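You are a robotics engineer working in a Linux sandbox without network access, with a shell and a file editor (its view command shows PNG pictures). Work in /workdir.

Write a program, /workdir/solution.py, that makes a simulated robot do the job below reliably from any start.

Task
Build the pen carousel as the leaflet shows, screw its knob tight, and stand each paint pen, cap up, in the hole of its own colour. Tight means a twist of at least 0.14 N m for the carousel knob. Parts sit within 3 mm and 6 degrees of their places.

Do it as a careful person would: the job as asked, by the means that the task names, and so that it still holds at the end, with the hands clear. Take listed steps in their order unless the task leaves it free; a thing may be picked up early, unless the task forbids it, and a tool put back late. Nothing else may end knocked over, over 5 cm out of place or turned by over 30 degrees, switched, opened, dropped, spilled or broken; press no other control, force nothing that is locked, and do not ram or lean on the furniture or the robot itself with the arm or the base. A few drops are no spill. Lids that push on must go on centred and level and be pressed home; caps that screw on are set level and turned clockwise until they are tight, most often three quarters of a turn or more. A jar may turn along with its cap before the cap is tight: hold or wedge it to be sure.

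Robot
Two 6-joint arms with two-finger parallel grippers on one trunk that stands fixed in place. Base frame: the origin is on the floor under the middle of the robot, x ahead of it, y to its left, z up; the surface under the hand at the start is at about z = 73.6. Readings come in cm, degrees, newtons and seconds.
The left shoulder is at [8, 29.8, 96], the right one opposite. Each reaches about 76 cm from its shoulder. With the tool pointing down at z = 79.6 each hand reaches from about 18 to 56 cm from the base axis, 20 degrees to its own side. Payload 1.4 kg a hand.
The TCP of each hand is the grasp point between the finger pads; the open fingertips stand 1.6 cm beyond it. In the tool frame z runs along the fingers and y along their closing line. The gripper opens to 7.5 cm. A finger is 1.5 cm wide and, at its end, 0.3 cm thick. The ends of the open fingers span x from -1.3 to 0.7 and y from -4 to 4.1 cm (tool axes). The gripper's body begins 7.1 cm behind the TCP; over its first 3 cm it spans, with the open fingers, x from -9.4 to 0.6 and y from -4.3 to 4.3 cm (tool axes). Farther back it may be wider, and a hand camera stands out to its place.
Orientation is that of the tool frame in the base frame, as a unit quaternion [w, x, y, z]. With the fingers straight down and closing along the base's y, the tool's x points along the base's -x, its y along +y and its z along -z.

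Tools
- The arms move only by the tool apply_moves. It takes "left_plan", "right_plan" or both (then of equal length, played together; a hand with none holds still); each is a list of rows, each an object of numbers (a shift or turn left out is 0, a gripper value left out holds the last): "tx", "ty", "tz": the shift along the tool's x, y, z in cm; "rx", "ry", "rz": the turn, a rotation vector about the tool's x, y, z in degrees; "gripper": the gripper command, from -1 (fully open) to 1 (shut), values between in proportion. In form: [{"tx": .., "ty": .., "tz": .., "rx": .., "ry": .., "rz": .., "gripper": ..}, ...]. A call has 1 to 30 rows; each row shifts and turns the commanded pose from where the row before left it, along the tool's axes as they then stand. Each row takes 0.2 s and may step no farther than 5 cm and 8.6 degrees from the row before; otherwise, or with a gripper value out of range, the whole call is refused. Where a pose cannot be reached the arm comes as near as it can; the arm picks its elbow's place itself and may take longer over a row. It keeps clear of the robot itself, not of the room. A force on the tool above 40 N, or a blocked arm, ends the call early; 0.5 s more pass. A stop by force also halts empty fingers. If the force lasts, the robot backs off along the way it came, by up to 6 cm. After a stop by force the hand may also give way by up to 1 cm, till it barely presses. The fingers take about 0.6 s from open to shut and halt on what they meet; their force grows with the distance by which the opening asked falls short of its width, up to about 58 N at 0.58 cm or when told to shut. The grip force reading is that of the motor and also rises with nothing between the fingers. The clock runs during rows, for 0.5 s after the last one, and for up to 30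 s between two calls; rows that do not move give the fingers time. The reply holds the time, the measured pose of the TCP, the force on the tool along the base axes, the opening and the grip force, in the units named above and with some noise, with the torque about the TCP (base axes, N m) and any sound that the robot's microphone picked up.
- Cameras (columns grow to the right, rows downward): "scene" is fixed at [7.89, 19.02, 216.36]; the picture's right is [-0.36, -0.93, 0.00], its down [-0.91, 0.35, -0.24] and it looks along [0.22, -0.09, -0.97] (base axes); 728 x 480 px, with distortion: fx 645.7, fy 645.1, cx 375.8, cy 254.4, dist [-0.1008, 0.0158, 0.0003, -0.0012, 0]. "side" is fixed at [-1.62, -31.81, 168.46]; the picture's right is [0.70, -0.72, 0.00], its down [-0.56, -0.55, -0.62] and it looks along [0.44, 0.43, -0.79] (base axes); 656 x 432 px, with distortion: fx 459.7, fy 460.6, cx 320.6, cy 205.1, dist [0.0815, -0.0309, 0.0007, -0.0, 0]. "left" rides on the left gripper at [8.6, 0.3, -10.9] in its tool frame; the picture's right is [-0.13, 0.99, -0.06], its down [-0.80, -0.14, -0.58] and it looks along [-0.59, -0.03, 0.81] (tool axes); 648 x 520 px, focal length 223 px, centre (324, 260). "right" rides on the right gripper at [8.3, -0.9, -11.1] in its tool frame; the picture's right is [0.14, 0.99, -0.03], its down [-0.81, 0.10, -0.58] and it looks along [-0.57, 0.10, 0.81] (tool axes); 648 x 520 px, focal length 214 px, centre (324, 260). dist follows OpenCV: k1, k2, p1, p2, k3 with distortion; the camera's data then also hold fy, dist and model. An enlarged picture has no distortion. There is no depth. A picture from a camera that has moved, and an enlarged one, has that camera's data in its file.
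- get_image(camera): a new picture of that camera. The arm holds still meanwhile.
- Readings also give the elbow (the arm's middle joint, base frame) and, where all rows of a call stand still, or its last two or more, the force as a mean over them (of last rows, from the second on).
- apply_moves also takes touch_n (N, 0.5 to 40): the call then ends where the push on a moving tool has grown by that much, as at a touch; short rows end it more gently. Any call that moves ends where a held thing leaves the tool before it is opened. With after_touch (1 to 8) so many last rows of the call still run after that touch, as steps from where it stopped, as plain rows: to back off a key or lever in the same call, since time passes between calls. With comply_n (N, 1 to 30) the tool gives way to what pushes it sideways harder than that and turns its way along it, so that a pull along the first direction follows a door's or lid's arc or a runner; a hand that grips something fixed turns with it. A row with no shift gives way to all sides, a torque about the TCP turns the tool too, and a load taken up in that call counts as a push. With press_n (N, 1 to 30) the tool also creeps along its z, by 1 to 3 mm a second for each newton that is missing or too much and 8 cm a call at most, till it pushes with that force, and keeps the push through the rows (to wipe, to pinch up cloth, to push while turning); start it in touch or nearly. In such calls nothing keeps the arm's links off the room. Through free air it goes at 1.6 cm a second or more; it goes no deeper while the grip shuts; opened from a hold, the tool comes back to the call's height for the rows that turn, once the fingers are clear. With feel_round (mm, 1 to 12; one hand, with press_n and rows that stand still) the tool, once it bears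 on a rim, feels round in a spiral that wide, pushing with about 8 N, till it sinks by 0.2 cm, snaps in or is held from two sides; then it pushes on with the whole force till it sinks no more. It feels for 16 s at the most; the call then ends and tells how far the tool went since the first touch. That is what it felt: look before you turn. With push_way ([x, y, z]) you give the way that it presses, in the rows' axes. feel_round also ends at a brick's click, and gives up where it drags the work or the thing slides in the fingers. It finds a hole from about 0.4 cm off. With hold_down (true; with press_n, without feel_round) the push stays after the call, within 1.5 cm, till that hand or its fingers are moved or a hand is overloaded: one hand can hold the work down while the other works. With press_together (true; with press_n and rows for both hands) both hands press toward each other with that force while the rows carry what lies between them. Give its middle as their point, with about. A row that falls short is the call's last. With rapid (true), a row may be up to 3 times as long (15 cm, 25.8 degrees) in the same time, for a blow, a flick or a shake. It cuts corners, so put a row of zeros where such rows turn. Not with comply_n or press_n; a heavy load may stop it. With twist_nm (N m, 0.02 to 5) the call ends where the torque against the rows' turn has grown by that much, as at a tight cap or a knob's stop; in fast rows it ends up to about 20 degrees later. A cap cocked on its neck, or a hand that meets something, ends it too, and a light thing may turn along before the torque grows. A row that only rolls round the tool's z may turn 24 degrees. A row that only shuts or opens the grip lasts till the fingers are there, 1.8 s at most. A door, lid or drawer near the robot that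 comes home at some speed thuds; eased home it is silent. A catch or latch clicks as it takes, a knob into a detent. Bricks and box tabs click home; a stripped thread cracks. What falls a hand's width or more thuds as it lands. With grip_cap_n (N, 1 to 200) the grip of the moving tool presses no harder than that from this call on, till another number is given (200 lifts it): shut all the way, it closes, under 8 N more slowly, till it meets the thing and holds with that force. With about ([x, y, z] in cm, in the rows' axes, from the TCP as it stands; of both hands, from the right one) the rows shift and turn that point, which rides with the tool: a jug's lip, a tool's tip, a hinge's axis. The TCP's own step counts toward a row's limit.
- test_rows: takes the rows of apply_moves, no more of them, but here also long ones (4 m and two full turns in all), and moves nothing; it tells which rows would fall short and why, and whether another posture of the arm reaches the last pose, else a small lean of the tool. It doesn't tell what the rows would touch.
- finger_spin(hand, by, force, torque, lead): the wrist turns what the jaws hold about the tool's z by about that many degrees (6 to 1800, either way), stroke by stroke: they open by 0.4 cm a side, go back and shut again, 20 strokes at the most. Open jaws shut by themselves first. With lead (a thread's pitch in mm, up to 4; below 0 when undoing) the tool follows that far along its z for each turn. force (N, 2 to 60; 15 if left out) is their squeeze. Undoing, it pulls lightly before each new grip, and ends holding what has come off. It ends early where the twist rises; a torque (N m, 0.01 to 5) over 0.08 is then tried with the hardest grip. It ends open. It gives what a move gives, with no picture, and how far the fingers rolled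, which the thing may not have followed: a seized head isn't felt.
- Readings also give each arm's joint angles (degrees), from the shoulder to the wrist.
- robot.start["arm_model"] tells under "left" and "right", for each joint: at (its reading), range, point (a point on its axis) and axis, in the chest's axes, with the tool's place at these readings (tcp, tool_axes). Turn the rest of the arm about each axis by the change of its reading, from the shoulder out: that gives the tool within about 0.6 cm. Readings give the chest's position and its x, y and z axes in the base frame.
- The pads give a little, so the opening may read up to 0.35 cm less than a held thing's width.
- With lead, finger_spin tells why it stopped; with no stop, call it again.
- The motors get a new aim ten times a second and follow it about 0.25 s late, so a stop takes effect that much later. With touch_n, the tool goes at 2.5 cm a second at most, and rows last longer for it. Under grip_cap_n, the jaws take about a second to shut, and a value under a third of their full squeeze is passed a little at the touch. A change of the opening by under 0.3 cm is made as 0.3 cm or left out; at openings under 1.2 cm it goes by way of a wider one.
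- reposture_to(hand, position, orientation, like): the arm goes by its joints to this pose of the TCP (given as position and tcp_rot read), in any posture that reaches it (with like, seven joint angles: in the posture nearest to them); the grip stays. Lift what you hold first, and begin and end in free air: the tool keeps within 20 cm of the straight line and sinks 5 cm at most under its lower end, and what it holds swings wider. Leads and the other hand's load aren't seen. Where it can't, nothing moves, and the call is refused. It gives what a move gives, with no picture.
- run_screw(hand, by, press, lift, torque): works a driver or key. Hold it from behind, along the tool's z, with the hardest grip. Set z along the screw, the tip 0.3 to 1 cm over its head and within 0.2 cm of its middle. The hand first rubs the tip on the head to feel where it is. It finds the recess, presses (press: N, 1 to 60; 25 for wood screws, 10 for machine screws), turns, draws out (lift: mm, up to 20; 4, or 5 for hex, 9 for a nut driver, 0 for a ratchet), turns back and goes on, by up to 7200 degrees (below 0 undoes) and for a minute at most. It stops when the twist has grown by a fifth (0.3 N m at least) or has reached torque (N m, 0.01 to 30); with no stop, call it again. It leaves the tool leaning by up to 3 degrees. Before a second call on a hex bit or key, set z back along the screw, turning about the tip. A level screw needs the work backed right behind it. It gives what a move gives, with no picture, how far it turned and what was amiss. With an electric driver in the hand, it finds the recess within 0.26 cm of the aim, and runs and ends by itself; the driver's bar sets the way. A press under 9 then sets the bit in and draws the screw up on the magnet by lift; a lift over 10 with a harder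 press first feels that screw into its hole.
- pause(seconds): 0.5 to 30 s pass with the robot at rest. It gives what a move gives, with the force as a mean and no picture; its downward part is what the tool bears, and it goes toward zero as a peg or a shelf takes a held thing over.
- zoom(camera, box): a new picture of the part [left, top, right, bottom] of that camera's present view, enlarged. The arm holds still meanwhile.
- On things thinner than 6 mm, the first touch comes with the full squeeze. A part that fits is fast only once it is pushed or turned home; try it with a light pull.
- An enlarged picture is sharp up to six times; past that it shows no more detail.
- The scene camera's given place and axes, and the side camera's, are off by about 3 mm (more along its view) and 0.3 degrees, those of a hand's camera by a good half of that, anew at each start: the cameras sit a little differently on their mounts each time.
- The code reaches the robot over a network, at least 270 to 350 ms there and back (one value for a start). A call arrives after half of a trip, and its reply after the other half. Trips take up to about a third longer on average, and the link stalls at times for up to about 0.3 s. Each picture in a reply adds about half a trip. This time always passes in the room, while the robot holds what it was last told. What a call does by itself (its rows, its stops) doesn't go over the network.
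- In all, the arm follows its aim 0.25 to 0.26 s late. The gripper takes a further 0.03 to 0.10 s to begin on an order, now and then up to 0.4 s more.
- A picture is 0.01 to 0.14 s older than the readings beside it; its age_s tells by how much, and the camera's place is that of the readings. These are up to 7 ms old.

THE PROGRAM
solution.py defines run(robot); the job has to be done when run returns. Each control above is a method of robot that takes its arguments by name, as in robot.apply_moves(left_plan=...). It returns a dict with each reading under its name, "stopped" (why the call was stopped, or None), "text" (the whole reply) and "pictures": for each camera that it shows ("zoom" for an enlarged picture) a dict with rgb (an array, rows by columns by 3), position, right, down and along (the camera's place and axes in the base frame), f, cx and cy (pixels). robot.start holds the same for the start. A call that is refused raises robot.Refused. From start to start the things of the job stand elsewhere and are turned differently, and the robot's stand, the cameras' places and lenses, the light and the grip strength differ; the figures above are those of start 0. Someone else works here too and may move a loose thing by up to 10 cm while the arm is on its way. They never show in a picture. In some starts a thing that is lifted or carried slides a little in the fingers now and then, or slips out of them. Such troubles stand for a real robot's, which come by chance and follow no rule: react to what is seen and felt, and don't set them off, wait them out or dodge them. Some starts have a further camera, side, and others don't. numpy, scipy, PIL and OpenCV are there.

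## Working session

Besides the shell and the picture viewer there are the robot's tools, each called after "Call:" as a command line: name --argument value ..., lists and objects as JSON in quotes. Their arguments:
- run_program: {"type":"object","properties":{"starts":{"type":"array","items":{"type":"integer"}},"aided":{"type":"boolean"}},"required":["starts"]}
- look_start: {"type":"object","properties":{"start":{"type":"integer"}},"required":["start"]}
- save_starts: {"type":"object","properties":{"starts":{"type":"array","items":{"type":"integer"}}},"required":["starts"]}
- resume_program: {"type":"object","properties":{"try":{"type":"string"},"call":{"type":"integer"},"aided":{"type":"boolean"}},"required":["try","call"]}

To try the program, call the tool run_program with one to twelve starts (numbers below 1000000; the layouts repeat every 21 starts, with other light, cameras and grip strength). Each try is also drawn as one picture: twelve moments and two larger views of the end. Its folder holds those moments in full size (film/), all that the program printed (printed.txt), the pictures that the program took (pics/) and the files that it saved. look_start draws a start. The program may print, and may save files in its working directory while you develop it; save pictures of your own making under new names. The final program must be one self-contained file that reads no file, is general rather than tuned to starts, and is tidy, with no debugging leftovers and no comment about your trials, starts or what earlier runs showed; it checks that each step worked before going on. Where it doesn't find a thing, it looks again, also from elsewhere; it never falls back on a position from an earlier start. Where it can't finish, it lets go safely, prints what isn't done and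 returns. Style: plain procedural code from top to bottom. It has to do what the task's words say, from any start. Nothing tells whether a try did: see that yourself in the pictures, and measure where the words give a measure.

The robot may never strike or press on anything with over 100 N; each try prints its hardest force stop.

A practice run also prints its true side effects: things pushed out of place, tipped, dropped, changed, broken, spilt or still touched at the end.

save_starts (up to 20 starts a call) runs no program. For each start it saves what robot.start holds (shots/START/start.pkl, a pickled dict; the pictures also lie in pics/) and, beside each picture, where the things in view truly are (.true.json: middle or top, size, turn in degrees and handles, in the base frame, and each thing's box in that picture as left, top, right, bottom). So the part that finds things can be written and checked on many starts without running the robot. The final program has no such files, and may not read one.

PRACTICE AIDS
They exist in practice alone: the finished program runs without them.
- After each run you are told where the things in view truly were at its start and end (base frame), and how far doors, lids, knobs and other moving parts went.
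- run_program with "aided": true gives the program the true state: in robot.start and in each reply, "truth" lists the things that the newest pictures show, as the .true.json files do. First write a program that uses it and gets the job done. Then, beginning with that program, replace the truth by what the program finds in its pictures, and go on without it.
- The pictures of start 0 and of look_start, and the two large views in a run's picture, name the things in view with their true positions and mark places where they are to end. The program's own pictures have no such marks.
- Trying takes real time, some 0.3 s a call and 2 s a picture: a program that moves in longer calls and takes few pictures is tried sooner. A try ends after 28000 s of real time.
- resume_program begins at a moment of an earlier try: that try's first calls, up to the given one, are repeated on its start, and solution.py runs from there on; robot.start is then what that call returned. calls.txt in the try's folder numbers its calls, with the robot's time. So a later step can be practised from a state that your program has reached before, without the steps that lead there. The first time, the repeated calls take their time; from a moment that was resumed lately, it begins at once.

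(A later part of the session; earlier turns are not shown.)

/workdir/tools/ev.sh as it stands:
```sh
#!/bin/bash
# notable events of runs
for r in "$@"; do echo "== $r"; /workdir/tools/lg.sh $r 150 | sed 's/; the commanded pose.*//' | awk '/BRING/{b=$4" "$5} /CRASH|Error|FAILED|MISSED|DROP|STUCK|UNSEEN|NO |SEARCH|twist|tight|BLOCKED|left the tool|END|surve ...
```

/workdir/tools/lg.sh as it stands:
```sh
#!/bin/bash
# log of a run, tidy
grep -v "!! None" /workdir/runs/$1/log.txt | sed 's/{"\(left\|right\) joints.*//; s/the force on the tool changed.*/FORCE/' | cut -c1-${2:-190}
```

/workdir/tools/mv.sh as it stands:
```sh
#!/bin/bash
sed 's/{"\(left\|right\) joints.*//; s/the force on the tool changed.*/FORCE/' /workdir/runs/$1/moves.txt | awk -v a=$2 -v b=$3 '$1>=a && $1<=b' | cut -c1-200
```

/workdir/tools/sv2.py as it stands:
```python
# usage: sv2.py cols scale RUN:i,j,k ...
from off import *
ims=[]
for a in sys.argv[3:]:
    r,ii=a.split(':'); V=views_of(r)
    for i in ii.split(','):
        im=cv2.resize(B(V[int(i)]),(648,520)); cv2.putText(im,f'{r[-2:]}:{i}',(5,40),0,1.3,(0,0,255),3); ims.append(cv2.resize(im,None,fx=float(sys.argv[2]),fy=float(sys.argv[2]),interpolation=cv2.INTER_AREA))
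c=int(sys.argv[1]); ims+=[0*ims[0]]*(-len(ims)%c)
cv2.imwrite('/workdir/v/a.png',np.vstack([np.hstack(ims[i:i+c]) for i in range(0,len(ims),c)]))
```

Call:
run_program --starts '[108,110,112,139,122,106,111,117,107,109,129]' --aided true

```text
start 108: the program ran to its end; ended at 1510 s after 754 calls; force stops 0; side effects: none; picture: runs/032_start108/film.png
truly, at the start (base frame, cm): thrust bearing middle [32.3, 21.9, 75.0], turned -162.0 degrees; pen tray middle [53.3, 5.3, 75.6], turned 58.0 degrees; short spacer middle [53.1, -21.3, 75.3], turned -128.0 degrees; colour wheel middle [46.5, 36.6, 75.9], turned 121.0 degrees; long spacer middle [32.5, 25.9, 75.8], turned -110.0 degrees; nib dish middle [23.9, 26.7, 75.0], turned -125.0 degrees; brass collar middle [33.1, 16.3, 75.0], turned 15.0 degrees; red paint pen middle [40.7, 56.4, 82.1], turned 11.0 degrees; orange paint pen middle [48.4, -10.3, 82.1], turned 112.0 degrees; yellow paint pen middle [59.0, -11.0, 82.1], turned 97.0 degrees; green paint pen middle [58.7, -16.3, 82.1], turned -42.0 degrees; teal paint pen middle [45.5, 50.5, 82.1], turned 7.0 degrees; blue paint pen middle [51.3, 55.3, 82.1], turned -114.0 degrees; purple paint pen middle [48.0, -15.6, 82.1], turned 71.0 degrees; pink paint pen middle [46.0, 55.8, 82.1], turned -126.0 degrees; brown paint pen middle [53.4, -15.9, 82.1], turned 167.0 degrees
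truly, at the end (base frame, cm): thrust bearing middle [46.0, 19.8, 76.7], turned -173.0 degrees; pen tray middle [46.1, 19.8, 78.4], turned 74.0 degrees; short spacer middle [46.0, 19.8, 80.4], turned -101.0 degrees; colour wheel middle [46.0, 19.8, 82.7], turned 100.0 degrees; long spacer middle [46.0, 19.8, 85.6], turned -119.0 degrees; nib dish middle [46.0, 19.8, 87.8], turned 137.0 degrees; brass collar middle [46.0, 19.8, 89.2], turned 36.0 degrees; red paint pen middle [39.9, 18.8, 85.1], turned -44.0 degrees; orange paint pen middle [40.2, 21.9, 85.1], turned 147.0 degrees; yellow paint pen middle [42.0, 24.5, 85.1], turned 130.0 degrees; green paint pen middle [44.8, 25.9, 85.1], turned 14.0 degrees; teal paint pen middle [48.0, 25.6, 85.1], turned -25.0 degrees; blue paint pen middle [50.6, 23.8, 85.1], turned -156.0 degrees; purple paint pen middle [52.0, 20.9, 85.1], turned 128.0 degrees; pink paint pen middle [51.8, 17.7, 85.1], turned -172.0 degrees; brown paint pen middle [49.9, 15.1, 85.1], turned -169.0 degrees
The carousel is built, its knob is tight and the pens stand in their holes.

start 110: the program ran to its end; ended at 1491 s after 761 calls; force stops 0; side effects: none; picture: runs/032_start110/film.png
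truly, at the start (base frame, cm): thrust bearing middle [39.1, -1.8, 75.5], turned 123.0 degrees; pen tray middle [60.5, 9.6, 76.1], turned -93.0 degrees; short spacer middle [36.0, -43.0, 74.6], turned -31.0 degrees; colour wheel middle [49.7, -21.8, 76.4], turned 37.0 degrees; long spacer middle [41.3, 10.5, 76.3], turned -119.0 degrees; nib dish middle [39.8, 21.5, 75.8], turned 13.0 degrees; brass collar middle [37.0, -5.3, 75.5], turned 155.0 degrees; red paint pen middle [42.3, -34.3, 82.3], turned 57.0 degrees; orange paint pen middle [47.0, -39.6, 82.3], turned 10.0 degrees; yellow paint pen middle [65.9, 31.3, 82.3], turned -118.0 degrees; green paint pen middle [60.3, 26.8, 82.3], turned 115.0 degrees; teal paint pen middle [55.9, 32.4, 82.3], turned 126.0 degrees; blue paint pen middle [55.3, 27.4, 82.3], turned -77.0 degrees; purple paint pen middle [52.0, -39.9, 82.3], turned 37.0 degrees; pink paint pen middle [42.0, -39.3, 82.3], turned -37.0 degrees; brown paint pen middle [47.3, -34.6, 82.3], turned 121.0 degrees
truly, at the end (base frame, cm): thrust bearing middle [50.1, -3.1, 77.1], turned 122.0 degrees; pen tray middle [50.2, -3.1, 78.7], turned -101.0 degrees; short spacer middle [50.2, -3.1, 80.7], turned 68.0 degrees; colour wheel middle [50.1, -3.1, 82.9], turned 47.0 degrees; long spacer middle [50.2, -3.1, 85.6], turned -141.0 degrees; nib dish middle [50.1, -3.0, 87.7], turned -9.0 degrees; brass collar middle [50.1, -3.1, 89.0], turned 161.0 degrees; red paint pen middle [45.8, 0.9, 85.1], turned 101.0 degrees; orange paint pen middle [48.4, 2.5, 85.1], turned 64.0 degrees; yellow paint pen middle [51.4, 2.7, 85.1], turned -142.0 degrees; green paint pen middle [54.1, 1.3, 85.1], turned 81.0 degrees; teal paint pen middle [55.7, -1.3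, 85.1], turned 75.0 degrees; blue paint pen middle [55.8, -4.3, 85.1], turned -93.0 degrees; purple paint pen middle [54.4, -7.0, 85.1], turned 79.0 degrees; pink paint pen middle [51.8, -8.7, 85.1], turned 5.0 degrees; brown paint pen middle [48.8, -8.8, 85.1], turned 154.0 degrees
The carousel is built, its knob is tight and the pens stand in their holes.

start 112: the program ran to its end; ended at 1519 s after 794 calls; force stops 0; side effects: none; picture: runs/032_start112/film.png
truly, at the start (base frame, cm): thrust bearing middle [31.1, 21.3, 76.6], turned 57.0 degrees; pen tray middle [50.7, 2.0, 77.2], turned -163.0 degrees; short spacer middle [30.1, -7.1, 75.7], turned -166.0 degrees; colour wheel middle [44.0, 36.1, 77.5], turned -123.0 degrees; long spacer middle [33.4, 27.7, 77.4], turned 3.0 degrees; nib dish middle [24.5, 32.7, 76.9], turned 26.0 degrees; brass collar middle [33.3, 11.4, 76.6], turned 141.0 degrees; red paint pen middle [50.0, -16.4, 83.0], turned 33.0 degrees; orange paint pen middle [48.0, -12.1, 83.0], turned -152.0 degrees; yellow paint pen middle [58.7, -12.4, 83.0], turned 11.0 degrees; green paint pen middle [54.4, -14.4, 83.0], turned -162.0 degrees; teal paint pen middle [40.1, 46.6, 83.0], turned -131.0 degrees; blue paint pen middle [41.5, 53.2, 83.0], turned 165.0 degrees; purple paint pen middle [56.7, -8.1, 83.0], turned 95.0 degrees; pink paint pen middle [33.5, 48.1, 83.0], turned -156.0 degrees; brown paint pen middle [36.1, 44.0, 83.0], turned 153.0 degrees
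truly, at the end (base frame, cm): thrust bearing middle [44.7, 18.2, 78.1], turned 40.0 degrees; pen tray middle [44.6, 18.2, 79.7], turned -151.0 degrees; short spacer middle [44.6, 18.2, 81.5], turned -116.0 degrees; colour wheel middle [44.6, 18.2, 83.6], turned -146.0 degrees; long spacer middle [44.6, 18.2, 86.2], turned 4.0 degrees; nib dish middle [44.6, 18.2, 88.2], turned -2.0 degrees; brass collar middle [44.6, 18.2, 89.4], turned 153.0 degrees; red paint pen middle [47.7, 13.6, 85.7], turned 62.0 degrees; orange paint pen middle [45.0, 12.6, 85.7], turned -132.0 degrees; yellow paint pen middle [42.2, 13.2, 85.7], turned 58.0 degrees; green paint pen middle [40.0, 15.1, 85.7], turned -134.0 degrees; teal paint pen middle [39.1, 17.8, 85.7], turned 172.0 degrees; blue paint pen middle [39.6, 20.6, 85.7], turned 117.0 degrees; purple paint pen middle [41.5, 22.8, 85.7], turned 94.0 degrees; pink paint pen middle [44.2, 23.7, 85.7], turned 175.0 degrees; brown paint pen middle [47.0, 23.1, 85.7], turned 124.0 degrees
The carousel is built, its knob is tight and the pens stand in their holes.

start 139: the program ran to its end; ended at 1720 s after 902 calls; force stops 0; side effects: none; picture: runs/032_start139/film.png
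truly, at the start (base frame, cm): thrust bearing middle [40.2, 11.7, 74.8], turned -52.0 degrees; pen tray middle [50.9, -10.5, 75.4], turned 180.0 degrees; short spacer middle [39.2, -34.5, 74.0], turned 102.0 degrees; colour wheel middle [55.8, 20.5, 75.7], turned 90.0 degrees; long spacer middle [39.3, 16.0, 75.6], turned 136.0 degrees; nib dish middle [38.2, -0.5, 75.1], turned 149.0 degrees; brass collar middle [42.6, 15.4, 74.8], turned 16.0 degrees; red paint pen middle [52.9, 36.5, 81.2], turned 166.0 degrees; orange paint pen middle [47.5, -21.5, 81.2], turned -101.0 degrees; yellow paint pen middle [63.6, 36.8, 81.2], turned 133.0 degrees; green paint pen middle [52.1, -22.8, 81.2], turned 28.0 degrees; teal paint pen middle [44.9, -30.7, 81.2], turned 70.0 degrees; blue paint pen middle [49.5, -32.0, 81.2], turned 131.0 degrees; purple paint pen middle [54.9, 40.9, 81.2], turned -72.0 degrees; pink paint pen middle [57.3, 34.5, 81.2], turned -60.0 degrees; brown paint pen middle [46.2, -26.1, 81.2], turned -59.0 degrees
truly, at the end (base frame, cm): thrust bearing middle [50.6, 6.1, 76.3], turned -46.0 degrees; pen tray middle [50.7, 6.1, 77.9], turned -124.0 degrees; short spacer middle [50.7, 6.1, 79.7], turned -120.0 degrees; colour wheel middle [50.7, 6.1, 81.8], turned 101.0 degrees; long spacer middle [50.7, 6.1, 84.3], turned 144.0 degrees; nib dish middle [50.7, 6.1, 86.3], turned 174.0 degrees; brass collar middle [50.7, 6.2, 87.6], turned 34.0 degrees; red paint pen middle [45.3, 5.1, 83.9], turned 148.0 degrees; orange paint pen middle [45.5, 7.9, 83.9], turned -71.0 degrees; yellow paint pen middle [47.0, 10.2, 83.9], turned 145.0 degrees; green paint pen middle [49.7, 11.6, 83.9], turned 62.0 degrees; teal paint pen middle [52.6, 11.4, 83.9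], turned 146.0 degrees; blue paint pen middle [54.9, 9.8, 83.9], turned -169.0 degrees; purple paint pen middle [56.2, 7.2, 83.9], turned -66.0 degrees; pink paint pen middle [56.0, 4.4, 83.9], turned -69.0 degrees; brown paint pen middle [54.4, 2.0, 83.9], turned -7.0 degrees
The carousel is built, its knob is tight and the pens stand in their holes.

start 122: the program ran to its end; ended at 1378 s after 719 calls; force stops 0; side effects: none; picture: runs/032_start122/film.png
truly, at the start (base frame, cm): thrust bearing middle [35.1, 4.7, 74.9], turned 62.0 degrees; pen tray middle [53.0, 16.5, 75.5], turned 47.0 degrees; short spacer middle [43.1, -40.0, 74.1], turned -71.0 degrees; colour wheel middle [52.7, -15.4, 75.8], turned -132.0 degrees; long spacer middle [41.8, 11.7, 75.7], turned 121.0 degrees; nib dish middle [31.3, -11.2, 75.2], turned 151.0 degrees; brass collar middle [34.4, -4.3, 74.9], turned 150.0 degrees; red paint pen middle [52.9, 34.3, 81.3], turned -52.0 degrees; orange paint pen middle [48.9, -35.6, 81.3], turned -179.0 degrees; yellow paint pen middle [53.6, -35.9, 81.3], turned -79.0 degrees; green paint pen middle [49.2, -30.9, 81.3], turned 49.0 degrees; teal paint pen middle [43.5, 34.4, 81.3], turned -73.0 degrees; blue paint pen middle [48.1, 29.6, 81.3], turned 115.0 degrees; purple paint pen middle [48.2, 34.3, 81.3], turned -153.0 degrees; pink paint pen middle [53.9, -31.2, 81.3], turned -172.0 degrees; brown paint pen middle [54.2, -26.4, 81.3], turned 126.0 degrees
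truly, at the end (base frame, cm): thrust bearing middle [47.5, 0.9, 76.4], turned 63.0 degrees; pen tray middle [47.5, 0.9, 78.0], turned 23.0 degrees; short spacer middle [47.5, 0.9, 79.8], turned 38.0 degrees; colour wheel middle [47.5, 0.9, 81.8], turned -121.0 degrees; long spacer middle [47.5, 0.9, 84.4], turned 116.0 degrees; nib dish middle [47.5, 0.9, 86.3], turned 150.0 degrees; brass collar middle [47.5, 0.9, 87.6], turned 180.0 degrees; red paint pen middle [52.2, -1.8, 83.9], turned -84.0 degrees; orange paint pen middle [50.2, -3.9, 83.9], turned -143.0 degrees; yellow paint pen middle [47.4, -4.6, 83.9], turned -45.0 degrees; green paint pen middle [44.6, -3.8, 83.9], turned 63.0 degrees; teal paint pen middle [42.7, -1.7, 83.9], turned -120.0 degrees; blue paint pen middle [42.0, 1.0, 83.9], turned 66.0 degrees; purple paint pen middle [42.7, 3.8, 83.9], turned 177.0 degrees; pink paint pen middle [44.8, 5.7, 83.9], turned -129.0 degrees; brown paint pen middle [47.5, 6.4, 83.9], turned 149.0 degrees
The carousel is built, its knob is tight and the pens stand in their holes.

start 106: the program ran to its end; ended at 1571 s after 768 calls; force stops 0; side effects: none; picture: runs/032_start106/film.png
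truly, at the start (base frame, cm): thrust bearing middle [38.0, 0.6, 74.8], turned 76.0 degrees; pen tray middle [50.8, 17.6, 75.4], turned 29.0 degrees; short spacer middle [25.9, 9.9, 74.1], turned 108.0 degrees; colour wheel middle [58.1, -16.7, 75.7], turned -154.0 degrees; long spacer middle [36.1, 5.5, 75.6], turned -128.0 degrees; nib dish middle [32.7, 25.0, 75.1], turned 15.0 degrees; brass collar middle [37.9, -3.0, 74.8], turned 102.0 degrees; red paint pen middle [54.3, -31.3, 81.4], turned -102.0 degrees; orange paint pen middle [46.9, 37.6, 81.4], turned 159.0 degrees; yellow paint pen middle [59.2, -30.7, 81.4], turned 29.0 degrees; green paint pen middle [37.3, 35.3, 81.4], turned 120.0 degrees; teal paint pen middle [59.9, -35.6, 81.4], turned -92.0 degrees; blue paint pen middle [64.8, -35.0, 81.4], turned 45.0 degrees; purple paint pen middle [42.1, 36.4, 81.4], turned -61.0 degrees; pink paint pen middle [43.3, 31.6, 81.4], turned -178.0 degrees; brown paint pen middle [48.1, 32.8, 81.4], turned 83.0 degrees
truly, at the end (base frame, cm): thrust bearing middle [49.9, 1.6, 76.4], turned 48.0 degrees; pen tray middle [49.9, 1.6, 78.0], turned 7.0 degrees; short spacer middle [49.9, 1.7, 79.8], turned 97.0 degrees; colour wheel middle [49.8, 1.6, 82.0], turned -140.0 degrees; long spacer middle [49.8, 1.6, 84.7], turned -140.0 degrees; nib dish middle [49.8, 1.6, 86.7], turned -20.0 degrees; brass collar middle [49.8, 1.6, 88.0], turned 89.0 degrees; red paint pen middle [53.6, -2.7, 84.2], turned -64.0 degrees; orange paint pen middle [50.9, -4.0, 84.2], turned 100.0 degrees; yellow paint pen middle [47.9, -3.8, 84.2], turned 55.0 degrees; green paint pen middle [45.5, -2.1, 84.2], turned 70.0 degrees; teal paint pen middle [44.2, 0.6, 84.2], turned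 -59.0 degrees; blue paint pen middle [44.4, 3.6, 84.2], turned 100.0 degrees; purple paint pen middle [46.1, 6.0, 84.2], turned -113.0 degrees; pink paint pen middle [48.8, 7.3, 84.2], turned 119.0 degrees; brown paint pen middle [51.7, 7.1, 84.2], turned 60.0 degrees
The carousel is built, its knob is tight and the pens stand in their holes.

start 111: the program ran to its end; ended at 1500 s after 716 calls; force stops 0; side effects: none; picture: runs/032_start111/film.png
truly, at the start (base frame, cm): thrust bearing middle [37.3, 0.7, 75.0], turned -141.0 degrees; pen tray middle [48.0, 18.6, 75.6], turned 169.0 degrees; short spacer middle [67.8, -22.8, 74.3], turned 91.0 degrees; colour wheel middle [53.4, -15.5, 75.9], turned 103.0 degrees; long spacer middle [38.0, 10.1, 75.8], turned 148.0 degrees; nib dish middle [29.5, 6.2, 75.3], turned 136.0 degrees; brass collar middle [36.5, -6.7, 75.0], turned -101.0 degrees; red paint pen middle [59.6, -32.3, 81.3], turned 62.0 degrees; orange paint pen middle [44.2, 38.2, 81.3], turned -58.0 degrees; yellow paint pen middle [41.7, 32.1, 81.3], turned -132.0 degrees; green paint pen middle [46.0, 33.8, 81.3], turned -153.0 degrees; teal paint pen middle [50.2, -27.7, 81.3], turned -52.0 degrees; blue paint pen middle [54.9, -27.7, 81.3], turned 8.0 degrees; purple paint pen middle [50.2, -32.4, 81.3], turned -92.0 degrees; pink paint pen middle [39.9, 36.4, 81.3], turned 36.0 degrees; brown paint pen middle [54.9, -32.4, 81.3], turned -179.0 degrees
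truly, at the end (base frame, cm): thrust bearing middle [48.1, 1.6, 76.5], turned -143.0 degrees; pen tray middle [48.1, 1.6, 78.0], turned 150.0 degrees; short spacer middle [48.1, 1.6, 79.8], turned 148.0 degrees; colour wheel middle [48.1, 1.6, 81.9], turned 126.0 degrees; long spacer middle [48.1, 1.6, 84.4], turned 112.0 degrees; nib dish middle [48.1, 1.6, 86.3], turned 152.0 degrees; brass collar middle [48.1, 1.6, 87.5], turned -85.0 degrees; red paint pen middle [43.7, -1.6, 83.9], turned 97.0 degrees; orange paint pen middle [42.6, 1.0, 83.9], turned -112.0 degrees; yellow paint pen middle [43.1, 3.8, 83.9], turned -156.0 degrees; green paint pen middle [44.9, 6.0, 83.9], turned 162.0 degrees; teal paint pen middle [47.5, 7.0, 83.9], turned -27.0 degrees; blue paint pen middle [50.3, 6.5, 83.9], turned 84.0 degrees; purple paint pen middle [52.4, 4.8, 83.9], turned -35.0 degrees; pink paint pen middle [53.4, 2.1, 83.9], turned -13.0 degrees; brown paint pen middle [53.0, -0.6, 83.9], turned -133.0 degrees
The carousel is built, its knob is tight and the pens stand in their holes.

start 117: the program ran to its end; ended at 1556 s after 757 calls; force stops 0; side effects: none; picture: runs/032_start117/film.png
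truly, at the start (base frame, cm): thrust bearing middle [34.3, 7.7, 75.6], turned -58.0 degrees; pen tray middle [55.5, 17.6, 76.1], turned 173.0 degrees; short spacer middle [36.6, -2.4, 75.9], turned -65.0 degrees; colour wheel middle [53.1, -12.8, 76.4], turned 156.0 degrees; long spacer middle [37.1, 14.4, 76.3], turned -129.0 degrees; nib dish middle [35.9, 29.3, 75.9], turned -110.0 degrees; brass collar middle [37.4, -31.2, 75.6], turned 128.0 degrees; red paint pen middle [53.9, 36.9, 82.0], turned 88.0 degrees; orange paint pen middle [47.7, -26.4, 82.0], turned -45.0 degrees; yellow paint pen middle [49.1, 37.1, 82.0], turned 63.0 degrees; green paint pen middle [43.5, -28.7, 82.0], turned -167.0 degrees; teal paint pen middle [50.0, -30.6, 82.0], turned -137.0 degrees; blue paint pen middle [53.7, 32.1, 82.0], turned -109.0 degrees; purple paint pen middle [54.2, -28.2, 82.0], turned 24.0 degrees; pink paint pen middle [58.6, 36.7, 82.0], turned -119.0 degrees; brown paint pen middle [51.8, -24.1, 82.0], turned -148.0 degrees
truly, at the end (base frame, cm): thrust bearing middle [48.6, 3.8, 77.1], turned -50.0 degrees; pen tray middle [48.6, 3.8, 78.6], turned 146.0 degrees; short spacer middle [48.6, 3.7, 80.4], turned -53.0 degrees; colour wheel middle [48.5, 3.8, 82.5], turned 170.0 degrees; long spacer middle [48.5, 3.8, 85.1], turned -130.0 degrees; nib dish middle [48.5, 3.8, 87.1], turned -150.0 degrees; brass collar middle [48.5, 3.8, 88.4], turned 157.0 degrees; red paint pen middle [47.6, -1.7, 84.6], turned 45.0 degrees; orange paint pen middle [45.0, -0.5, 84.6], turned -4.0 degrees; yellow paint pen middle [43.3, 1.9, 84.6], turned 17.0 degrees; green paint pen middle [43.1, 4.7, 84.6], turned -135.0 degrees; teal paint pen middle [44.3, 7.3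, 84.6], turned -88.0 degrees; blue paint pen middle [46.6, 9.0, 84.6], turned -155.0 degrees; purple paint pen middle [49.4, 9.2, 84.6], turned 65.0 degrees; pink paint pen middle [52.0, 8.0, 84.6], turned -155.0 degrees; brown paint pen middle [53.7, 5.7, 84.6], turned -117.0 degrees
The carousel is built, its knob is tight and the pens stand in their holes.

start 107: the program ran to its end; ended at 1462 s after 784 calls; force stops 0; side effects: none; picture: runs/032_start107/film.png
truly, at the start (base frame, cm): thrust bearing middle [27.5, 30.5, 74.8], turned -70.0 degrees; pen tray middle [45.9, 44.1, 75.4], turned 102.0 degrees; short spacer middle [31.7, 36.3, 75.1], turned -67.0 degrees; colour wheel middle [46.5, 9.5, 75.7], turned 65.0 degrees; long spacer middle [29.1, 34.2, 75.6], turned 4.0 degrees; nib dish middle [23.3, 17.6, 75.1], turned 51.0 degrees; brass collar middle [26.3, 41.1, 74.8], turned -164.0 degrees; red paint pen middle [45.2, -4.8, 81.8], turned 139.0 degrees; orange paint pen middle [51.4, -8.9, 81.8], turned -14.0 degrees; yellow paint pen middle [33.7, 55.5, 81.8], turned -30.0 degrees; green paint pen middle [33.4, 60.7, 81.8], turned -29.0 degrees; teal paint pen middle [50.3, -3.8, 81.8], turned 100.0 degrees; blue paint pen middle [38.6, 60.9, 81.8], turned 29.0 degrees; purple paint pen middle [55.5, -2.7, 81.8], turned -117.0 degrees; pink paint pen middle [46.3, -9.9, 81.8], turned -120.0 degrees; brown paint pen middle [43.9, 61.2, 81.8], turned 77.0 degrees
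truly, at the end (base frame, cm): thrust bearing middle [40.5, 26.6, 76.5], turned -99.0 degrees; pen tray middle [40.5, 26.5, 78.1], turned 84.0 degrees; short spacer middle [40.5, 26.5, 80.1], turned 169.0 degrees; colour wheel middle [40.5, 26.6, 82.4], turned 82.0 degrees; long spacer middle [40.5, 26.5, 85.2], turned -44.0 degrees; nib dish middle [40.5, 26.6, 87.4], turned 94.0 degrees; brass collar middle [40.5, 26.5, 88.8], turned 129.0 degrees; red paint pen middle [34.5, 27.4, 84.7], turned 170.0 degrees; orange paint pen middle [35.7, 30.3, 84.7], turned 18.0 degrees; yellow paint pen middle [38.2, 32.2, 84.7], turned -51.0 degrees; green paint pen middle [41.2, 32.6, 84.7], turned -78.0 degrees; teal paint pen middle [44.2, 31.4, 84.7], turned 143.0 degrees; blue paint pen middle [46.0, 28.9, 84.7], turned -28.0 degrees; purple paint pen middle [46.4, 25.8, 84.7], turned -67.0 degrees; pink paint pen middle [45.3, 22.9, 84.7], turned -95.0 degrees; brown paint pen middle [42.8, 21.0, 84.7], turned 37.0 degrees
The carousel is built, its knob is tight and the pens stand in their holes.

start 109: the program ran to its end; ended at 1419 s after 733 calls; force stops 0; side effects: none; picture: runs/032_start109/film.png
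truly, at the start (base frame, cm): thrust bearing middle [36.6, 22.9, 74.8], turned -53.0 degrees; pen tray middle [54.7, 25.5, 75.3], turned -120.0 degrees; short spacer middle [45.0, 20.6, 75.0], turned -33.0 degrees; colour wheel middle [54.4, -4.2, 75.6], turned 3.0 degrees; long spacer middle [37.0, -6.7, 75.5], turned -110.0 degrees; nib dish middle [44.0, 35.5, 75.0], turned -172.0 degrees; brass collar middle [38.6, 4.6, 74.8], turned -86.0 degrees; red paint pen middle [53.2, 41.6, 81.0], turned 4.0 degrees; orange paint pen middle [54.2, -19.1, 81.0], turned -123.0 degrees; yellow paint pen middle [53.4, 46.2, 81.0], turned -30.0 degrees; green paint pen middle [58.0, -21.6, 81.0], turned 143.0 degrees; teal paint pen middle [55.5, -25.5, 81.0], turned 101.0 degrees; blue paint pen middle [48.7, 46.4, 81.0], turned 30.0 degrees; purple paint pen middle [51.6, -22.9, 81.0], turned 55.0 degrees; pink paint pen middle [57.8, 41.5, 81.0], turned -116.0 degrees; brown paint pen middle [47.7, -20.4, 81.0], turned 35.0 degrees
truly, at the end (base frame, cm): thrust bearing middle [52.4, 9.7, 76.2], turned -76.0 degrees; pen tray middle [52.5, 9.7, 77.7], turned -148.0 degrees; short spacer middle [52.5, 9.7, 79.5], turned -53.0 degrees; colour wheel middle [52.5, 9.7, 81.5], turned 17.0 degrees; long spacer middle [52.5, 9.7, 84.0], turned -93.0 degrees; nib dish middle [52.5, 9.7, 86.0], turned 153.0 degrees; brass collar middle [52.5, 9.7, 87.2], turned -69.0 degrees; red paint pen middle [51.0, 14.9, 83.6], turned -29.0 degrees; orange paint pen middle [53.8, 15.0, 83.6], turned -160.0 degrees; yellow paint pen middle [56.3, 13.6, 83.6], turned -71.0 degrees; green paint pen middle [57.7, 11.2, 83.6], turned 179.0 degrees; teal paint pen middle [57.7, 8.4, 83.6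], turned 146.0 degrees; blue paint pen middle [56.4, 6.0, 83.6], turned -10.0 degrees; purple paint pen middle [54.0, 4.6, 83.6], turned 70.0 degrees; pink paint pen middle [51.2, 4.5, 83.6], turned -145.0 degrees; brown paint pen middle [48.7, 5.8, 83.6], turned 58.0 degrees
The carousel is built, its knob is tight and the pens stand in their holes.

start 129: the program ran to its end; ended at 1396 s after 721 calls; force stops 0; side effects: none; picture: runs/032_start129/film.png
truly, at the start (base frame, cm): thrust bearing middle [32.3, 21.9, 75.0], turned -163.0 degrees; pen tray middle [53.3, 5.3, 75.6], turned 58.0 degrees; short spacer middle [53.1, -21.4, 75.3], turned -128.0 degrees; colour wheel middle [46.6, 36.6, 75.9], turned 121.0 degrees; long spacer middle [32.5, 25.9, 75.8], turned -110.0 degrees; nib dish middle [23.9, 26.7, 75.0], turned -125.0 degrees; brass collar middle [33.1, 16.3, 75.0], turned 15.0 degrees; red paint pen middle [40.7, 56.3, 82.1], turned 11.0 degrees; orange paint pen middle [48.4, -10.3, 82.1], turned 112.0 degrees; yellow paint pen middle [59.0, -11.0, 82.1], turned 97.0 degrees; green paint pen middle [58.6, -16.3, 82.1], turned -42.0 degrees; teal paint pen middle [45.5, 50.5, 82.1], turned 7.0 degrees; blue paint pen middle [51.3, 55.3, 82.1], turned -114.0 degrees; purple paint pen middle [48.0, -15.6, 82.1], turned 71.0 degrees; pink paint pen middle [46.0, 55.8, 82.1], turned -126.0 degrees; brown paint pen middle [53.3, -16.0, 82.1], turned 167.0 degrees
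truly, at the end (base frame, cm): thrust bearing middle [46.0, 19.8, 76.7], turned -174.0 degrees; pen tray middle [46.0, 19.8, 78.4], turned 66.0 degrees; short spacer middle [46.0, 19.8, 80.4], turned -105.0 degrees; colour wheel middle [46.0, 19.8, 82.7], turned 96.0 degrees; long spacer middle [46.0, 19.8, 85.6], turned -102.0 degrees; nib dish middle [46.0, 19.8, 87.8], turned 138.0 degrees; brass collar middle [46.0, 19.8, 89.2], turned 32.0 degrees; red paint pen middle [39.8, 19.1, 85.1], turned -36.0 degrees; orange paint pen middle [40.3, 22.2, 85.1], turned 145.0 degrees; yellow paint pen middle [42.3, 24.7, 85.1], turned 118.0 degrees; green paint pen middle [45.2, 25.9, 85.1], turned 10.0 degrees; teal paint pen middle [48.4, 25.5, 85.1], turned -19.0 degrees; blue paint pen middle [50.9, 23.5, 85.1], turned -160.0 degrees; purple paint pen middle [52.1, 20.5, 85.1], turned 144.0 degrees; pink paint pen middle [51.6, 17.4, 85.1], turned -162.0 degrees; brown paint pen middle [49.7, 14.8, 85.1], turned -162.0 degrees
The carousel is built, its knob is tight and the pens stand in their holes.
```

```bash
cd /workdir; cp -r src src_032; tools/ev.sh 032_start{108,110,112,139,122,106,111,117,107,109,129} 2>&1 | grep -v "tightened True\|END \[\]" | cut -c1-200
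```

```text
== 032_start108
knob home_sites: [354 v81]   final twist 0.25 20
green pen: [497 v112] done green pen tries 2 cpu 105.49 wall 1951.25 MB 259
pink pen: [605 v135]   MISSED 5 [ 0.43 -0.1   0.38]
== 032_start110
knob home_sites: [376 v81]   final twist 0.25 20
teal pen: [521 v112]   MISSED 4 [ 0.38 -0.29  0.53]
blue pen: [565 v120]   MISSED 4 [ 0.07 -0.07  0.49]
blue pen: [571 v122]   UNSEEN colour wheel l [0.] moved [-0.09 -0.46 -0.34] [0.02 0.02 3.33] truth d[-0.44 -0.75 -0.17] tilt 0
== 032_start112
knob home_sites: [355 v81]   final twist 0.23 20
grey pen: [670 v148]   MISSED 4 [0.47 0.03 0.47]
grey pen: [683 v150]   MISSED 6 [ 0.28 -0.02  0.32]
grey pen: [697 v152]   MISSED 4 [ 0.12 -0.07  0.3 ]
grey pen: [710 v154]   MISSED 5 [0.38 0.04 0.29]
grey pen: [721 v156]   MISSED 4 [ 0.35 -0.15  0.57]
grey pen: [764 v165] done grey pen tries 2 cpu 96.79 wall 2627.29 MB 270
== 032_start139
knob home_sites: [369 v81]   final twist 0.24 20
orange pen: [426 v94]   MISSED 4 [ 0.16 -0.1   0.34]
white pen: [735 v157]   MISSED 0 [0.86 0.07 1.87]
white pen: [743 v159]   MISSED 0 [ 0.74 -0.5   1.76]
white pen: [751 v161]   MISSED 0 [0.51 0.02 1.76]
white pen: [759 v163]   MISSED 0 [ 0.5  -0.44  1.58]
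white pen: [767 v165]   MISSED 0 [ 0.62 -0.23  1.58]
white pen: [776 v167]   STUCK 2 [2.4  0.26 2.99]
white pen: [789 v171]   UNSEEN white pen l [0.18] moved [-0.04 -0.17 -0.13] [ 0.42 -2.22 -1.86] 
white pen: [791 v172]   UNSEEN white pen l [0.05] moved [-0.38  0.26 -0.76] [2.09 1.31 5.69] 
white pen: [865 v214]  SEARCH white pen True (array([42.71, 24.17, 75.35]), array([-0.97,  0.23, -0.  ]), '')
white pen: [900 v222] done white pen tries 3 cpu 121.78 wall 2829.23 MB 439
== 032_start122
knob home_sites: [248 v78]   UNSEEN knob r [0.15] moved [-0.73  0.99  0.61] [ 1.03 -1.07 -0.02] 
knob home_sites: [248 v78]   NO PICK gap 4.76
knob home_sites: [259 v88]  SEARCH knob False (array([ 31.91, -27.56,  74.14]), array([-0.01,  0.01,  1.  ]), '')
knob home_sites: [283 v93] done knob tries 3 cpu 59.33 wall 747.04 MB 267
knob home_sites: [368 v93]   final twist 0.24 20
== 032_start106
long spacer: [182 v63]   UNSEEN long spacer l [0.08] moved [ 0.98 -0.26  0.7 ] [-0.99  0.78 -0.01] truth d[-4.62  0.11  0.86] tilt 0
long spacer: [182 v63]   NO PICK gap 4.0
long spacer: [194 v73]  SEARCH long spacer False (array([41.85,  5.3 , 74.65]), array([-0.01, -0.01,  1.  ]), 'truth d[0.04 0.09 0.34] tilt 0')
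long spacer: [217 v78] done long spacer tries 3 cpu 52.44 wall 815.31 MB 284
knob home_sites: [377 v93]   final twist 0.24 20
black pen: [668 v154]   MISSED 4 [0.53 0.26 0.58]
black pen: [682 v156]   MISSED 4 [0.03 0.11 0.58]
== 032_start111
short spacer: [125 v51]   NO TRAVEL
short spacer: [125 v51]   NO PICK gap 3.62
short spacer: [125 v51]   NO TRAVEL
short spacer: [125 v51]   NO PICK gap 3.62
short spacer: [125 v51]   NO TRAVEL
short spacer: [125 v51]   NO PICK gap 3.62
short spacer: [125 v51]   NO TRAVEL
short spacer: [125 v51]   NO PICK gap 3.62
short spacer: [125 v51]   NO TRAVEL
short spacer: [125 v51]   NO PICK gap 3.62
short spacer: [125 v51]   NO TRAVEL
short spacer: [125 v51]   NO PICK gap 3.62
short spacer: [125 v51]   NO TRAVEL
short spacer: [125 v51]   NO PICK gap 3.62
short spacer: [150 v56] done short spacer tries 8 cpu 262.95 wall 667.08 MB 273
knob home_sites: [362 v81]   final twist 0.25 20
== 032_start117
knob home_sites: [283 v85] done knob tries 2 cpu 97.95 wall 1053.15 MB 264
knob home_sites: [382 v85]   final twist 0.23 20
== 032_start107
colour wheel: [157 v58]   !! stopped in row 7 (left hand): the held thing left the tool
colour wheel: [157 v58]   NO TRAVEL
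colour wheel: [171 v68]  SEARCH colour wheel False False
colour wheel: [244 v110]  SEARCH colour wheel True (array([45.14,  9.87, 73.88]), array([ 0.01, -0.  ,  1.  ]), 'truth d[-0.45  0.16 -0.35] tilt 0')
colour wheel: [267 v115] done colour wheel tries 4 cpu 78.47 wall 836.33 MB 255
knob home_sites: [445 v135]   final twist 0.22 20
== 032_start109
colour wheel: [173 v60]   STUCK 2 [ 1.38 -0.54  8.2 ]
knob home_sites: [369 v84]   final twist 0.24 20
green pen: [480 v109]   UNSEEN colour wheel r [0.] moved [ 0.    0.27 -0.45] [0.01 0.03 4.04] truth d[-0.23  0.23 -0.06] tilt 0
== 032_start129
knob home_sites: [341 v81]   final twist 0.28 20
green pen: [483 v112] done green pen tries 2 cpu 109.48 wall 1856.02 MB 264
```

View /workdir/runs/032_start139/film.png

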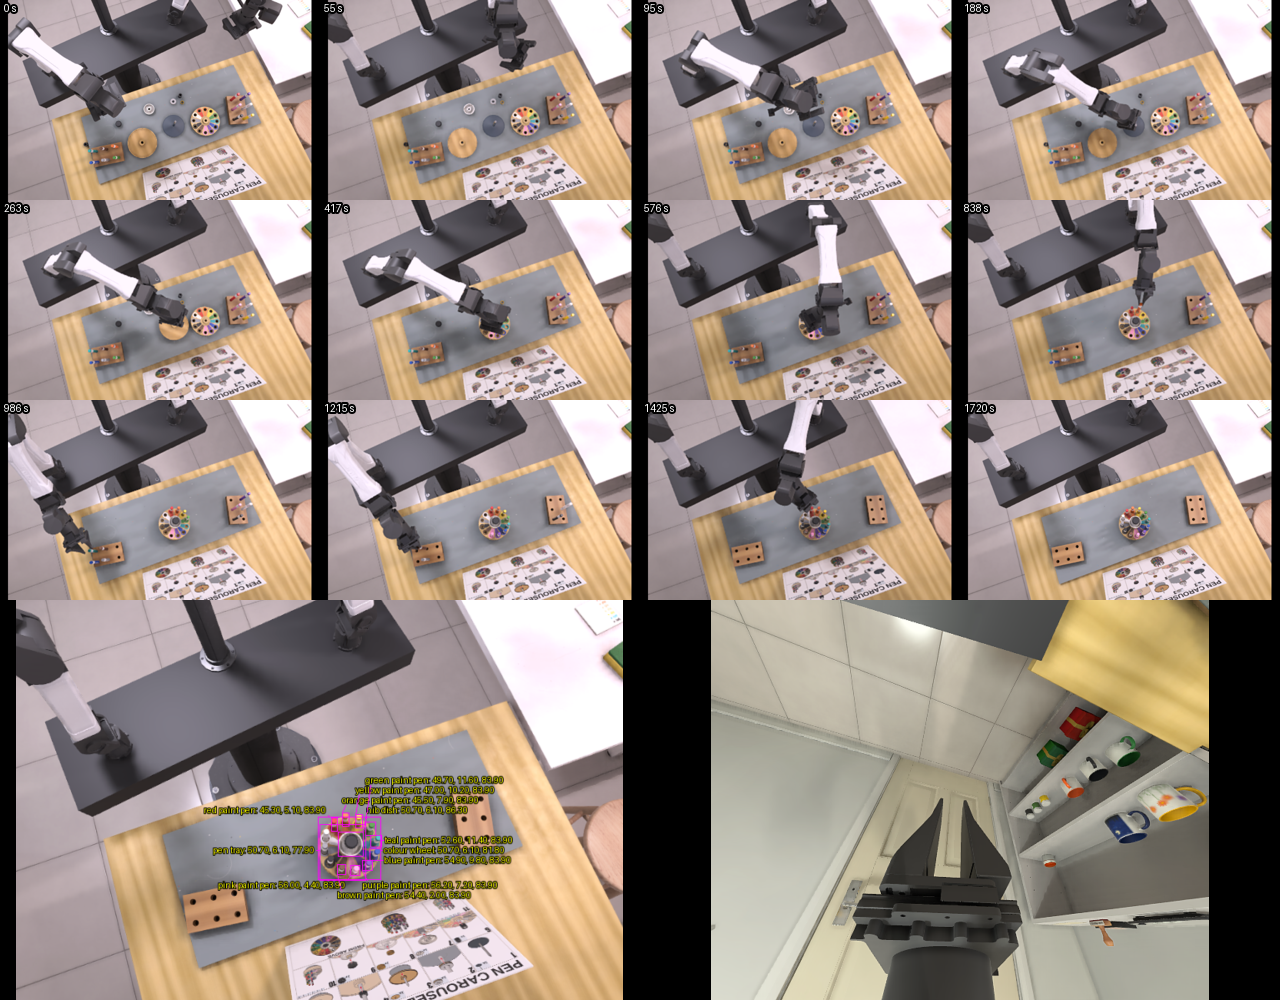

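```bash
cd /workdir; tools/lg.sh 032_start139 170 | awk '/BRING white/{f=1} f' | head -32; tools/mv.sh 032_start139 728 745 | cut -c1-190; tools/mv.sh 032_start139 768 790 | cut -c1-190
```

```text
[714 v151] BRING white pen home_sites
[714 v151]  plan ('left', 40, 0.0, 3.0, 'colour wheel', array([45.28,  4.67, 77.7 ]))
[721 v153]   sighted white pen l [0.6  0.63] moved [-0.14 -0.09  0.05] [-0.26  0.21  0.  ] 
[727 v154]   sighted colour wheel s [0.75] moved [-0.12 -0.   -0.17] [-0.    0.   -0.07] truth d[-0.09  0.09  0.14] tilt 0
[727 v154]   wheel turned -0.07
[729 v155]   GRIP [0.54 0.53 0.53 0.66] [15.6 17.1 17.1 18.7] moved [-0.59  0.6   1.49] [-0.51  3.17 -0.26] gap 1.11 
[731 v156]   grip [0.49 0.49 0.48 0.54] [15.2 15.6 15.3 16.5] moved [-0.48 -0.15  0.46] [0.61 1.99 0.49] gap 1.11 
[735 v157]   GRIP [0.49 0.56 0.49 0.47] [26.8 32.4 28.2 30.3] moved [ 0.53  0.16 -0.48] [ 0.01 -0.12  0.39] gap 1.11 
[735 v157]   sighted colour wheel l [0.4] moved [ 0.09  0.05 -0.2 ] [-0.01  0.01  1.53] truth d[0.12 0.14 0.12] tilt 2
[735 v157]   MISSED 0 [0.86 0.07 1.87]
[738 v158]   grip [0.52 0.52 0.51 0.52] [18.5 17.  18.1 18. ] moved [-0.35  0.15  0.01] [-0.19  0.82 -0.14] gap 1.11 
[741 v159]   grip [0.52 0.52 0.52 0.53] [34.9 35.9 36.  35.6] moved [-0.01 -0.    0.  ] [-0.26  0.23 -0.19] gap 1.11 
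[741 v159]   sighted colour wheel l [0.4] moved [ 0.12 -0.1  -0.13] [-0.    0.   -0.71] truth d[ 0.05 -0.01  0.18] tilt 2
[743 v159]   MISSED 0 [ 0.74 -0.5   1.76]
[746 v160]   GRIP [0.62 0.63 0.64 0.64] [18.7 19.3 20.4 20.7] moved [-0.48 -0.22  0.02] [-0.19  4.46 -0.59] gap 1.11 
[749 v161]   grip [0.63 0.63 0.63 0.6 ] [36.3 36.1 36.  37.1] moved [ 0.02  0.   -0.  ] [-1.23 -0.86 -1.09] gap 1.11 
[749 v161]   sighted colour wheel l [0.45] moved [ 0.15 -0.06 -0.16] [-0.01  0.    3.27] truth d[0.08 0.03 0.16] tilt 1
[751 v161]   MISSED 0 [0.51 0.02 1.76]
[754 v162]   GRIP [0.52 0.53 0.53 0.51] [16.6 17.5 19.2 16.7] moved [-0.27  0.16  0.01] [-0.39  1.36 -0.04] gap 1.11 
[757 v163]   grip [0.53 0.52 0.53 0.53] [33.3 33.  32.8 33.2] moved [-0.01  0.01  0.  ] [1.22 0.07 1.13] gap 1.11 
[757 v163]   sighted colour wheel l [0.5] moved [ 0.09 -0.17 -0.06] [ 0.   -0.    0.96] truth d[ 0.02 -0.08  0.26] tilt 1
[759 v163]   MISSED 0 [ 0.5  -0.44  1.58]
[762 v164]   grip [0.52 0.54 0.54 0.52] [15.3 15.7 15.8 15.2] moved [-0.04  0.02  0.01] [0.44 1.82 0.42] gap 1.11 
[765 v165]   grip [0.54 0.55 0.54 0.54] [33.5 33.4 33.1 33.4] moved [-0.04  0.01  0.02] [-0.77  1.37 -0.5 ] gap 1.11 
[765 v165]   sighted colour wheel l [0.39] moved [ 0.13 -0.14 -0.06] [ 0.01 -0.01 10.7 ] truth d[ 0.06 -0.05  0.26] tilt 0
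[767 v165]   MISSED 0 [ 0.62 -0.23  1.58]
[770 v166]   grip [0.64 0.52 0.63 0.63] [19.7 14.8 19.  19.7] moved [ 0.04 -0.01 -0.02] [-0.01  0.2  -0.06] gap 1.11 
[772 v167]   grip [0.62 0.63 0.62 0.51] [37.7 39.5 38.8 33.5] moved [-0.03  0.    0.01] [-0.82  0.59 -0.51] gap 1.11 
[776 v167]   STUCK 2 [2.4  0.26 2.99]
[779 v168]   GRIP [0.55 0.57 0.6  0.6 ] [13.9 13.3 15.8 15.8] moved [-1.18  0.13  0.04] [-0.7   4.1  -1.18] gap 1.11 
[781 v169]   GRIP [0.56 0.66 0.56 0.66] [14.  17.9 13.5 18.1] moved [-0.17  0.02 -1.15] [1.34 0.89 0.89] gap 1.11 
[783 v170]   grip [0.61 0.56 0.58 0.58] [16.6 14.2 15.8 15.5] moved [ 0.17 -0.04  0.  ] [ 0.77 -1.19  0.31] gap 1.11 
728 l 23  [44.9, 5.25, 105.21] lag [ 13.85  33.41 -14.32] F [1.25, -0.43, 0.7] M [0.02, -0.01, 0.02] gap 1.11 23.8   
730 l 15  [45.14, 4.87, 103.65] lag [-0.24  0.28  1.79] F [-0.5, 0.4, -0.3] M [0.02, 0.0, 0.0] gap 1.11 24.4   
732 l 11 {'touch_n': 6} [45.17, 4.68, 93.95] lag [-0.04  0.09  9.67] F [1.1, -0.7, -0.6] M [0.01, 0.01, 0.03] gap 1.11 23.4   
733 l 2 {'touch_n': 6} [45.29, 4.55, 93.68] lag [-0.04  0.08  0.12] F [-1.8, 0.4, 1.8] M [0.06, 0.1, 0.0] gap 1.11 24.1 [ 0.03 -0.2   0.77]  
734 l 2 {'touch_n': 6} [45.55, 4.68, 93.67] lag [-0.2  -0.01 -0.7 ] F [-1.5, -0.6, 5.3] M [0.07, 0.15, 0.0] gap 1.11 24.1 [ 0.45 -0.05  0.77]  
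736 l 1  [45.19, 5.08, 94.23] lag [ 0.14 -0.25 -1.88] F [-0.1, 0.3, -0.8] M [-0.03, -0.02, -0.01] gap 1.11 24.4   
737 l 14  [44.87, 5.08, 103.71] lag [ 0.47 -0.22 -9.37] F [0.9, -0.8, 0.1] M [0.02, 0.0, 0.02] gap 1.11 24.2   
739 l 11 {'touch_n': 6} [45.0, 4.82, 94.62] lag [-0.13  0.17  9.24] F [0.6, -0.3, 0.2] M [-0.03, 0.0, 0.01] gap 1.11 24.1   
740 l 2 {'touch_n': 6} [45.05, 4.72, 93.93] lag [0.02 0.05 0.57] F [-0.2, -0.5, 0.5] M [0.0, 0.04, -0.03] gap 1.11 24.3 [-0.    0.01  0.32]  
742 l 2 {'touch_n': 6} [45.29, 4.56, 93.86] lag [-0.17  0.11 -0.17] F [-1.3, 0.3, 3.2] M [0.02, 0.1, 0.03] gap 1.11 23.9 [ 0.38 -0.28  0.84]  
743 l 2 {'touch_n': 6} [45.41, 4.57, 93.81] lag [-0.33  0.15 -0.85] F [0.0, -0.8, 4.7] M [0.05, 0.19, 0.04] gap 1.11 24.7 [ 0.77 -0.45  0.81]  
744 l 1  [44.76, 5.0, 93.89] lag [ 0.02 -0.06 -1.6 ] F [0.2, -0.5, -1.5] M [-0.04, 0.02, 0.03] gap 1.11 24.7   
745 l 16  [45.01, 4.83, 103.31] lag [-0.22  0.14 -9.03] F [1.4, -1.5, 0.7] M [-0.03, 0.01, 0.01] gap 1.11 24.1   
768 l 1  [44.72, 4.08, 93.98] lag [-0.08 -0.06 -1.58] F [-0.3, 0.4, -1.5] M [0.03, -0.01, -0.02] gap 1.11 24.0   
769 l 24  [56.03, 34.84, 90.58] lag [-11.38 -30.79   3.81] F [1.6, -1.0, 0.4] M [0.0, 0.05, -0.01] gap 1.11 24.2   
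771 l 2 {'touch_n': 6} [55.95, 34.81, 89.72] lag [ 0.24 -0.18  0.86] F [-0.9, 0.9, 0.5] M [-0.01, -0.02, 0.01] gap 1.11 24.2   
773 l 2 {'touch_n': 6} [56.03, 34.79, 88.72] lag [ 0.08 -0.01  0.96] F [0.6, -0.2, 1.2] M [0.0, 0.02, 0.0] gap 1.11 24.1 [-0.09 -0.    0.19]  
774 l 1 {'touch_n': 6} [56.14, 34.74, 88.66] lag [0.07 0.03 0.09] F [0.4, 0.8, -0.4] M [-0.02, -0.02, -0.06] gap 1.11 24.1 [ 0.05 -0.02  0.13]  
775 l 3 {'touch_n': 5} [56.5, 34.85, 88.55] lag [-0.21 -0.1   0.04] F [-1.3, -0.2, 2.9] M [-0.02, 0.08, 0.02] gap 1.11 23.9 [0.65 0.16 3.  ]  
776 l 5 {'touch_n': 5} [57.61, 34.95, 88.45] lag [-1.33 -0.2  -0.75] F [-1.6, -1.6, 5.2] M [0.01, 0.13, 0.02] gap 1.11 23.8 [2.4  0.23 2.99]  
777 l 1  [57.0, 34.95, 88.64] lag [-0.72 -0.2  -2.74] F [-0.2, 0.4, 0.8] M [0.02, -0.06, 0.02] gap 1.11 23.5   
778 l 11  [41.19, 24.61, 88.21] lag [15.09 10.14 -0.31] F [0.6, 0.7, 0.7] M [0.01, 0.01, -0.03] gap 1.11 23.8   
780 l 5  [41.53, 24.35, 88.07] lag [-0.17  0.12  0.14] F [1.6, 0.1, 0.4] M [-0.01, 0.02, 0.0] gap 1.11 24.2   
782 l 6  [41.58, 24.28, 89.22] lag [ 0.16 -0.01 -1.08] F [0.6, 0.2, 0.3] M [0.0, 0.07, 0.0] gap 1.11 24.0   
784 l 3 {'touch_n': 6} [41.68, 24.26, 87.88] lag [0.05 0.03 1.39] F [-1.1, 0.1, 0.2] M [0.04, -0.01, -0.01] gap 1.11 24.0   
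785 l 2 {'touch_n': 6} [41.8, 24.19, 86.89] lag [0.01 0.04 0.99] F [0.0, 1.1, 1.1] M [-0.04, 0.03, -0.01] gap 1.11 24.3 [-0.05 -0.04  0.16]  
786 l 2 {'touch_n': 5} [41.83, 24.27, 86.41] lag [ 0.11 -0.07  0.55] F [-0.4, -0.3, 1.2] M [-0.02, 0.04, 0.02] gap 1.11 24.5 [-0.02  0.05  0.08]  
787 l 2  [41.82, 24.17, 86.36] lag [0.12 0.02 0.04] F [0.05, 0.15, -0.29] M [-0.01, 0.01, -0.01] gap 3.11 0.0   
788 l 3  [41.84, 24.28, 91.24] lag [ 0.1  -0.09 -4.84] F [0.8, -0.8, 0.2] M [0.05, -0.04, -0.01] gap 3.11 0.0   
790 l 2  [41.81, 24.26, 95.1] lag [ 0.15 -0.04 -3.69] F [-0.3, 0.2, -0.7] M [-0.03, -0.03, 0.03] gap 3.11 0.1   
```

```bash
cd /workdir/tools; export OPENBLAS_NUM_THREADS=1; python3 sv2.py 4 0.5 032_start139:156,157,159,165 032_start112:148,150,152,156
```

```text
(no output)
```

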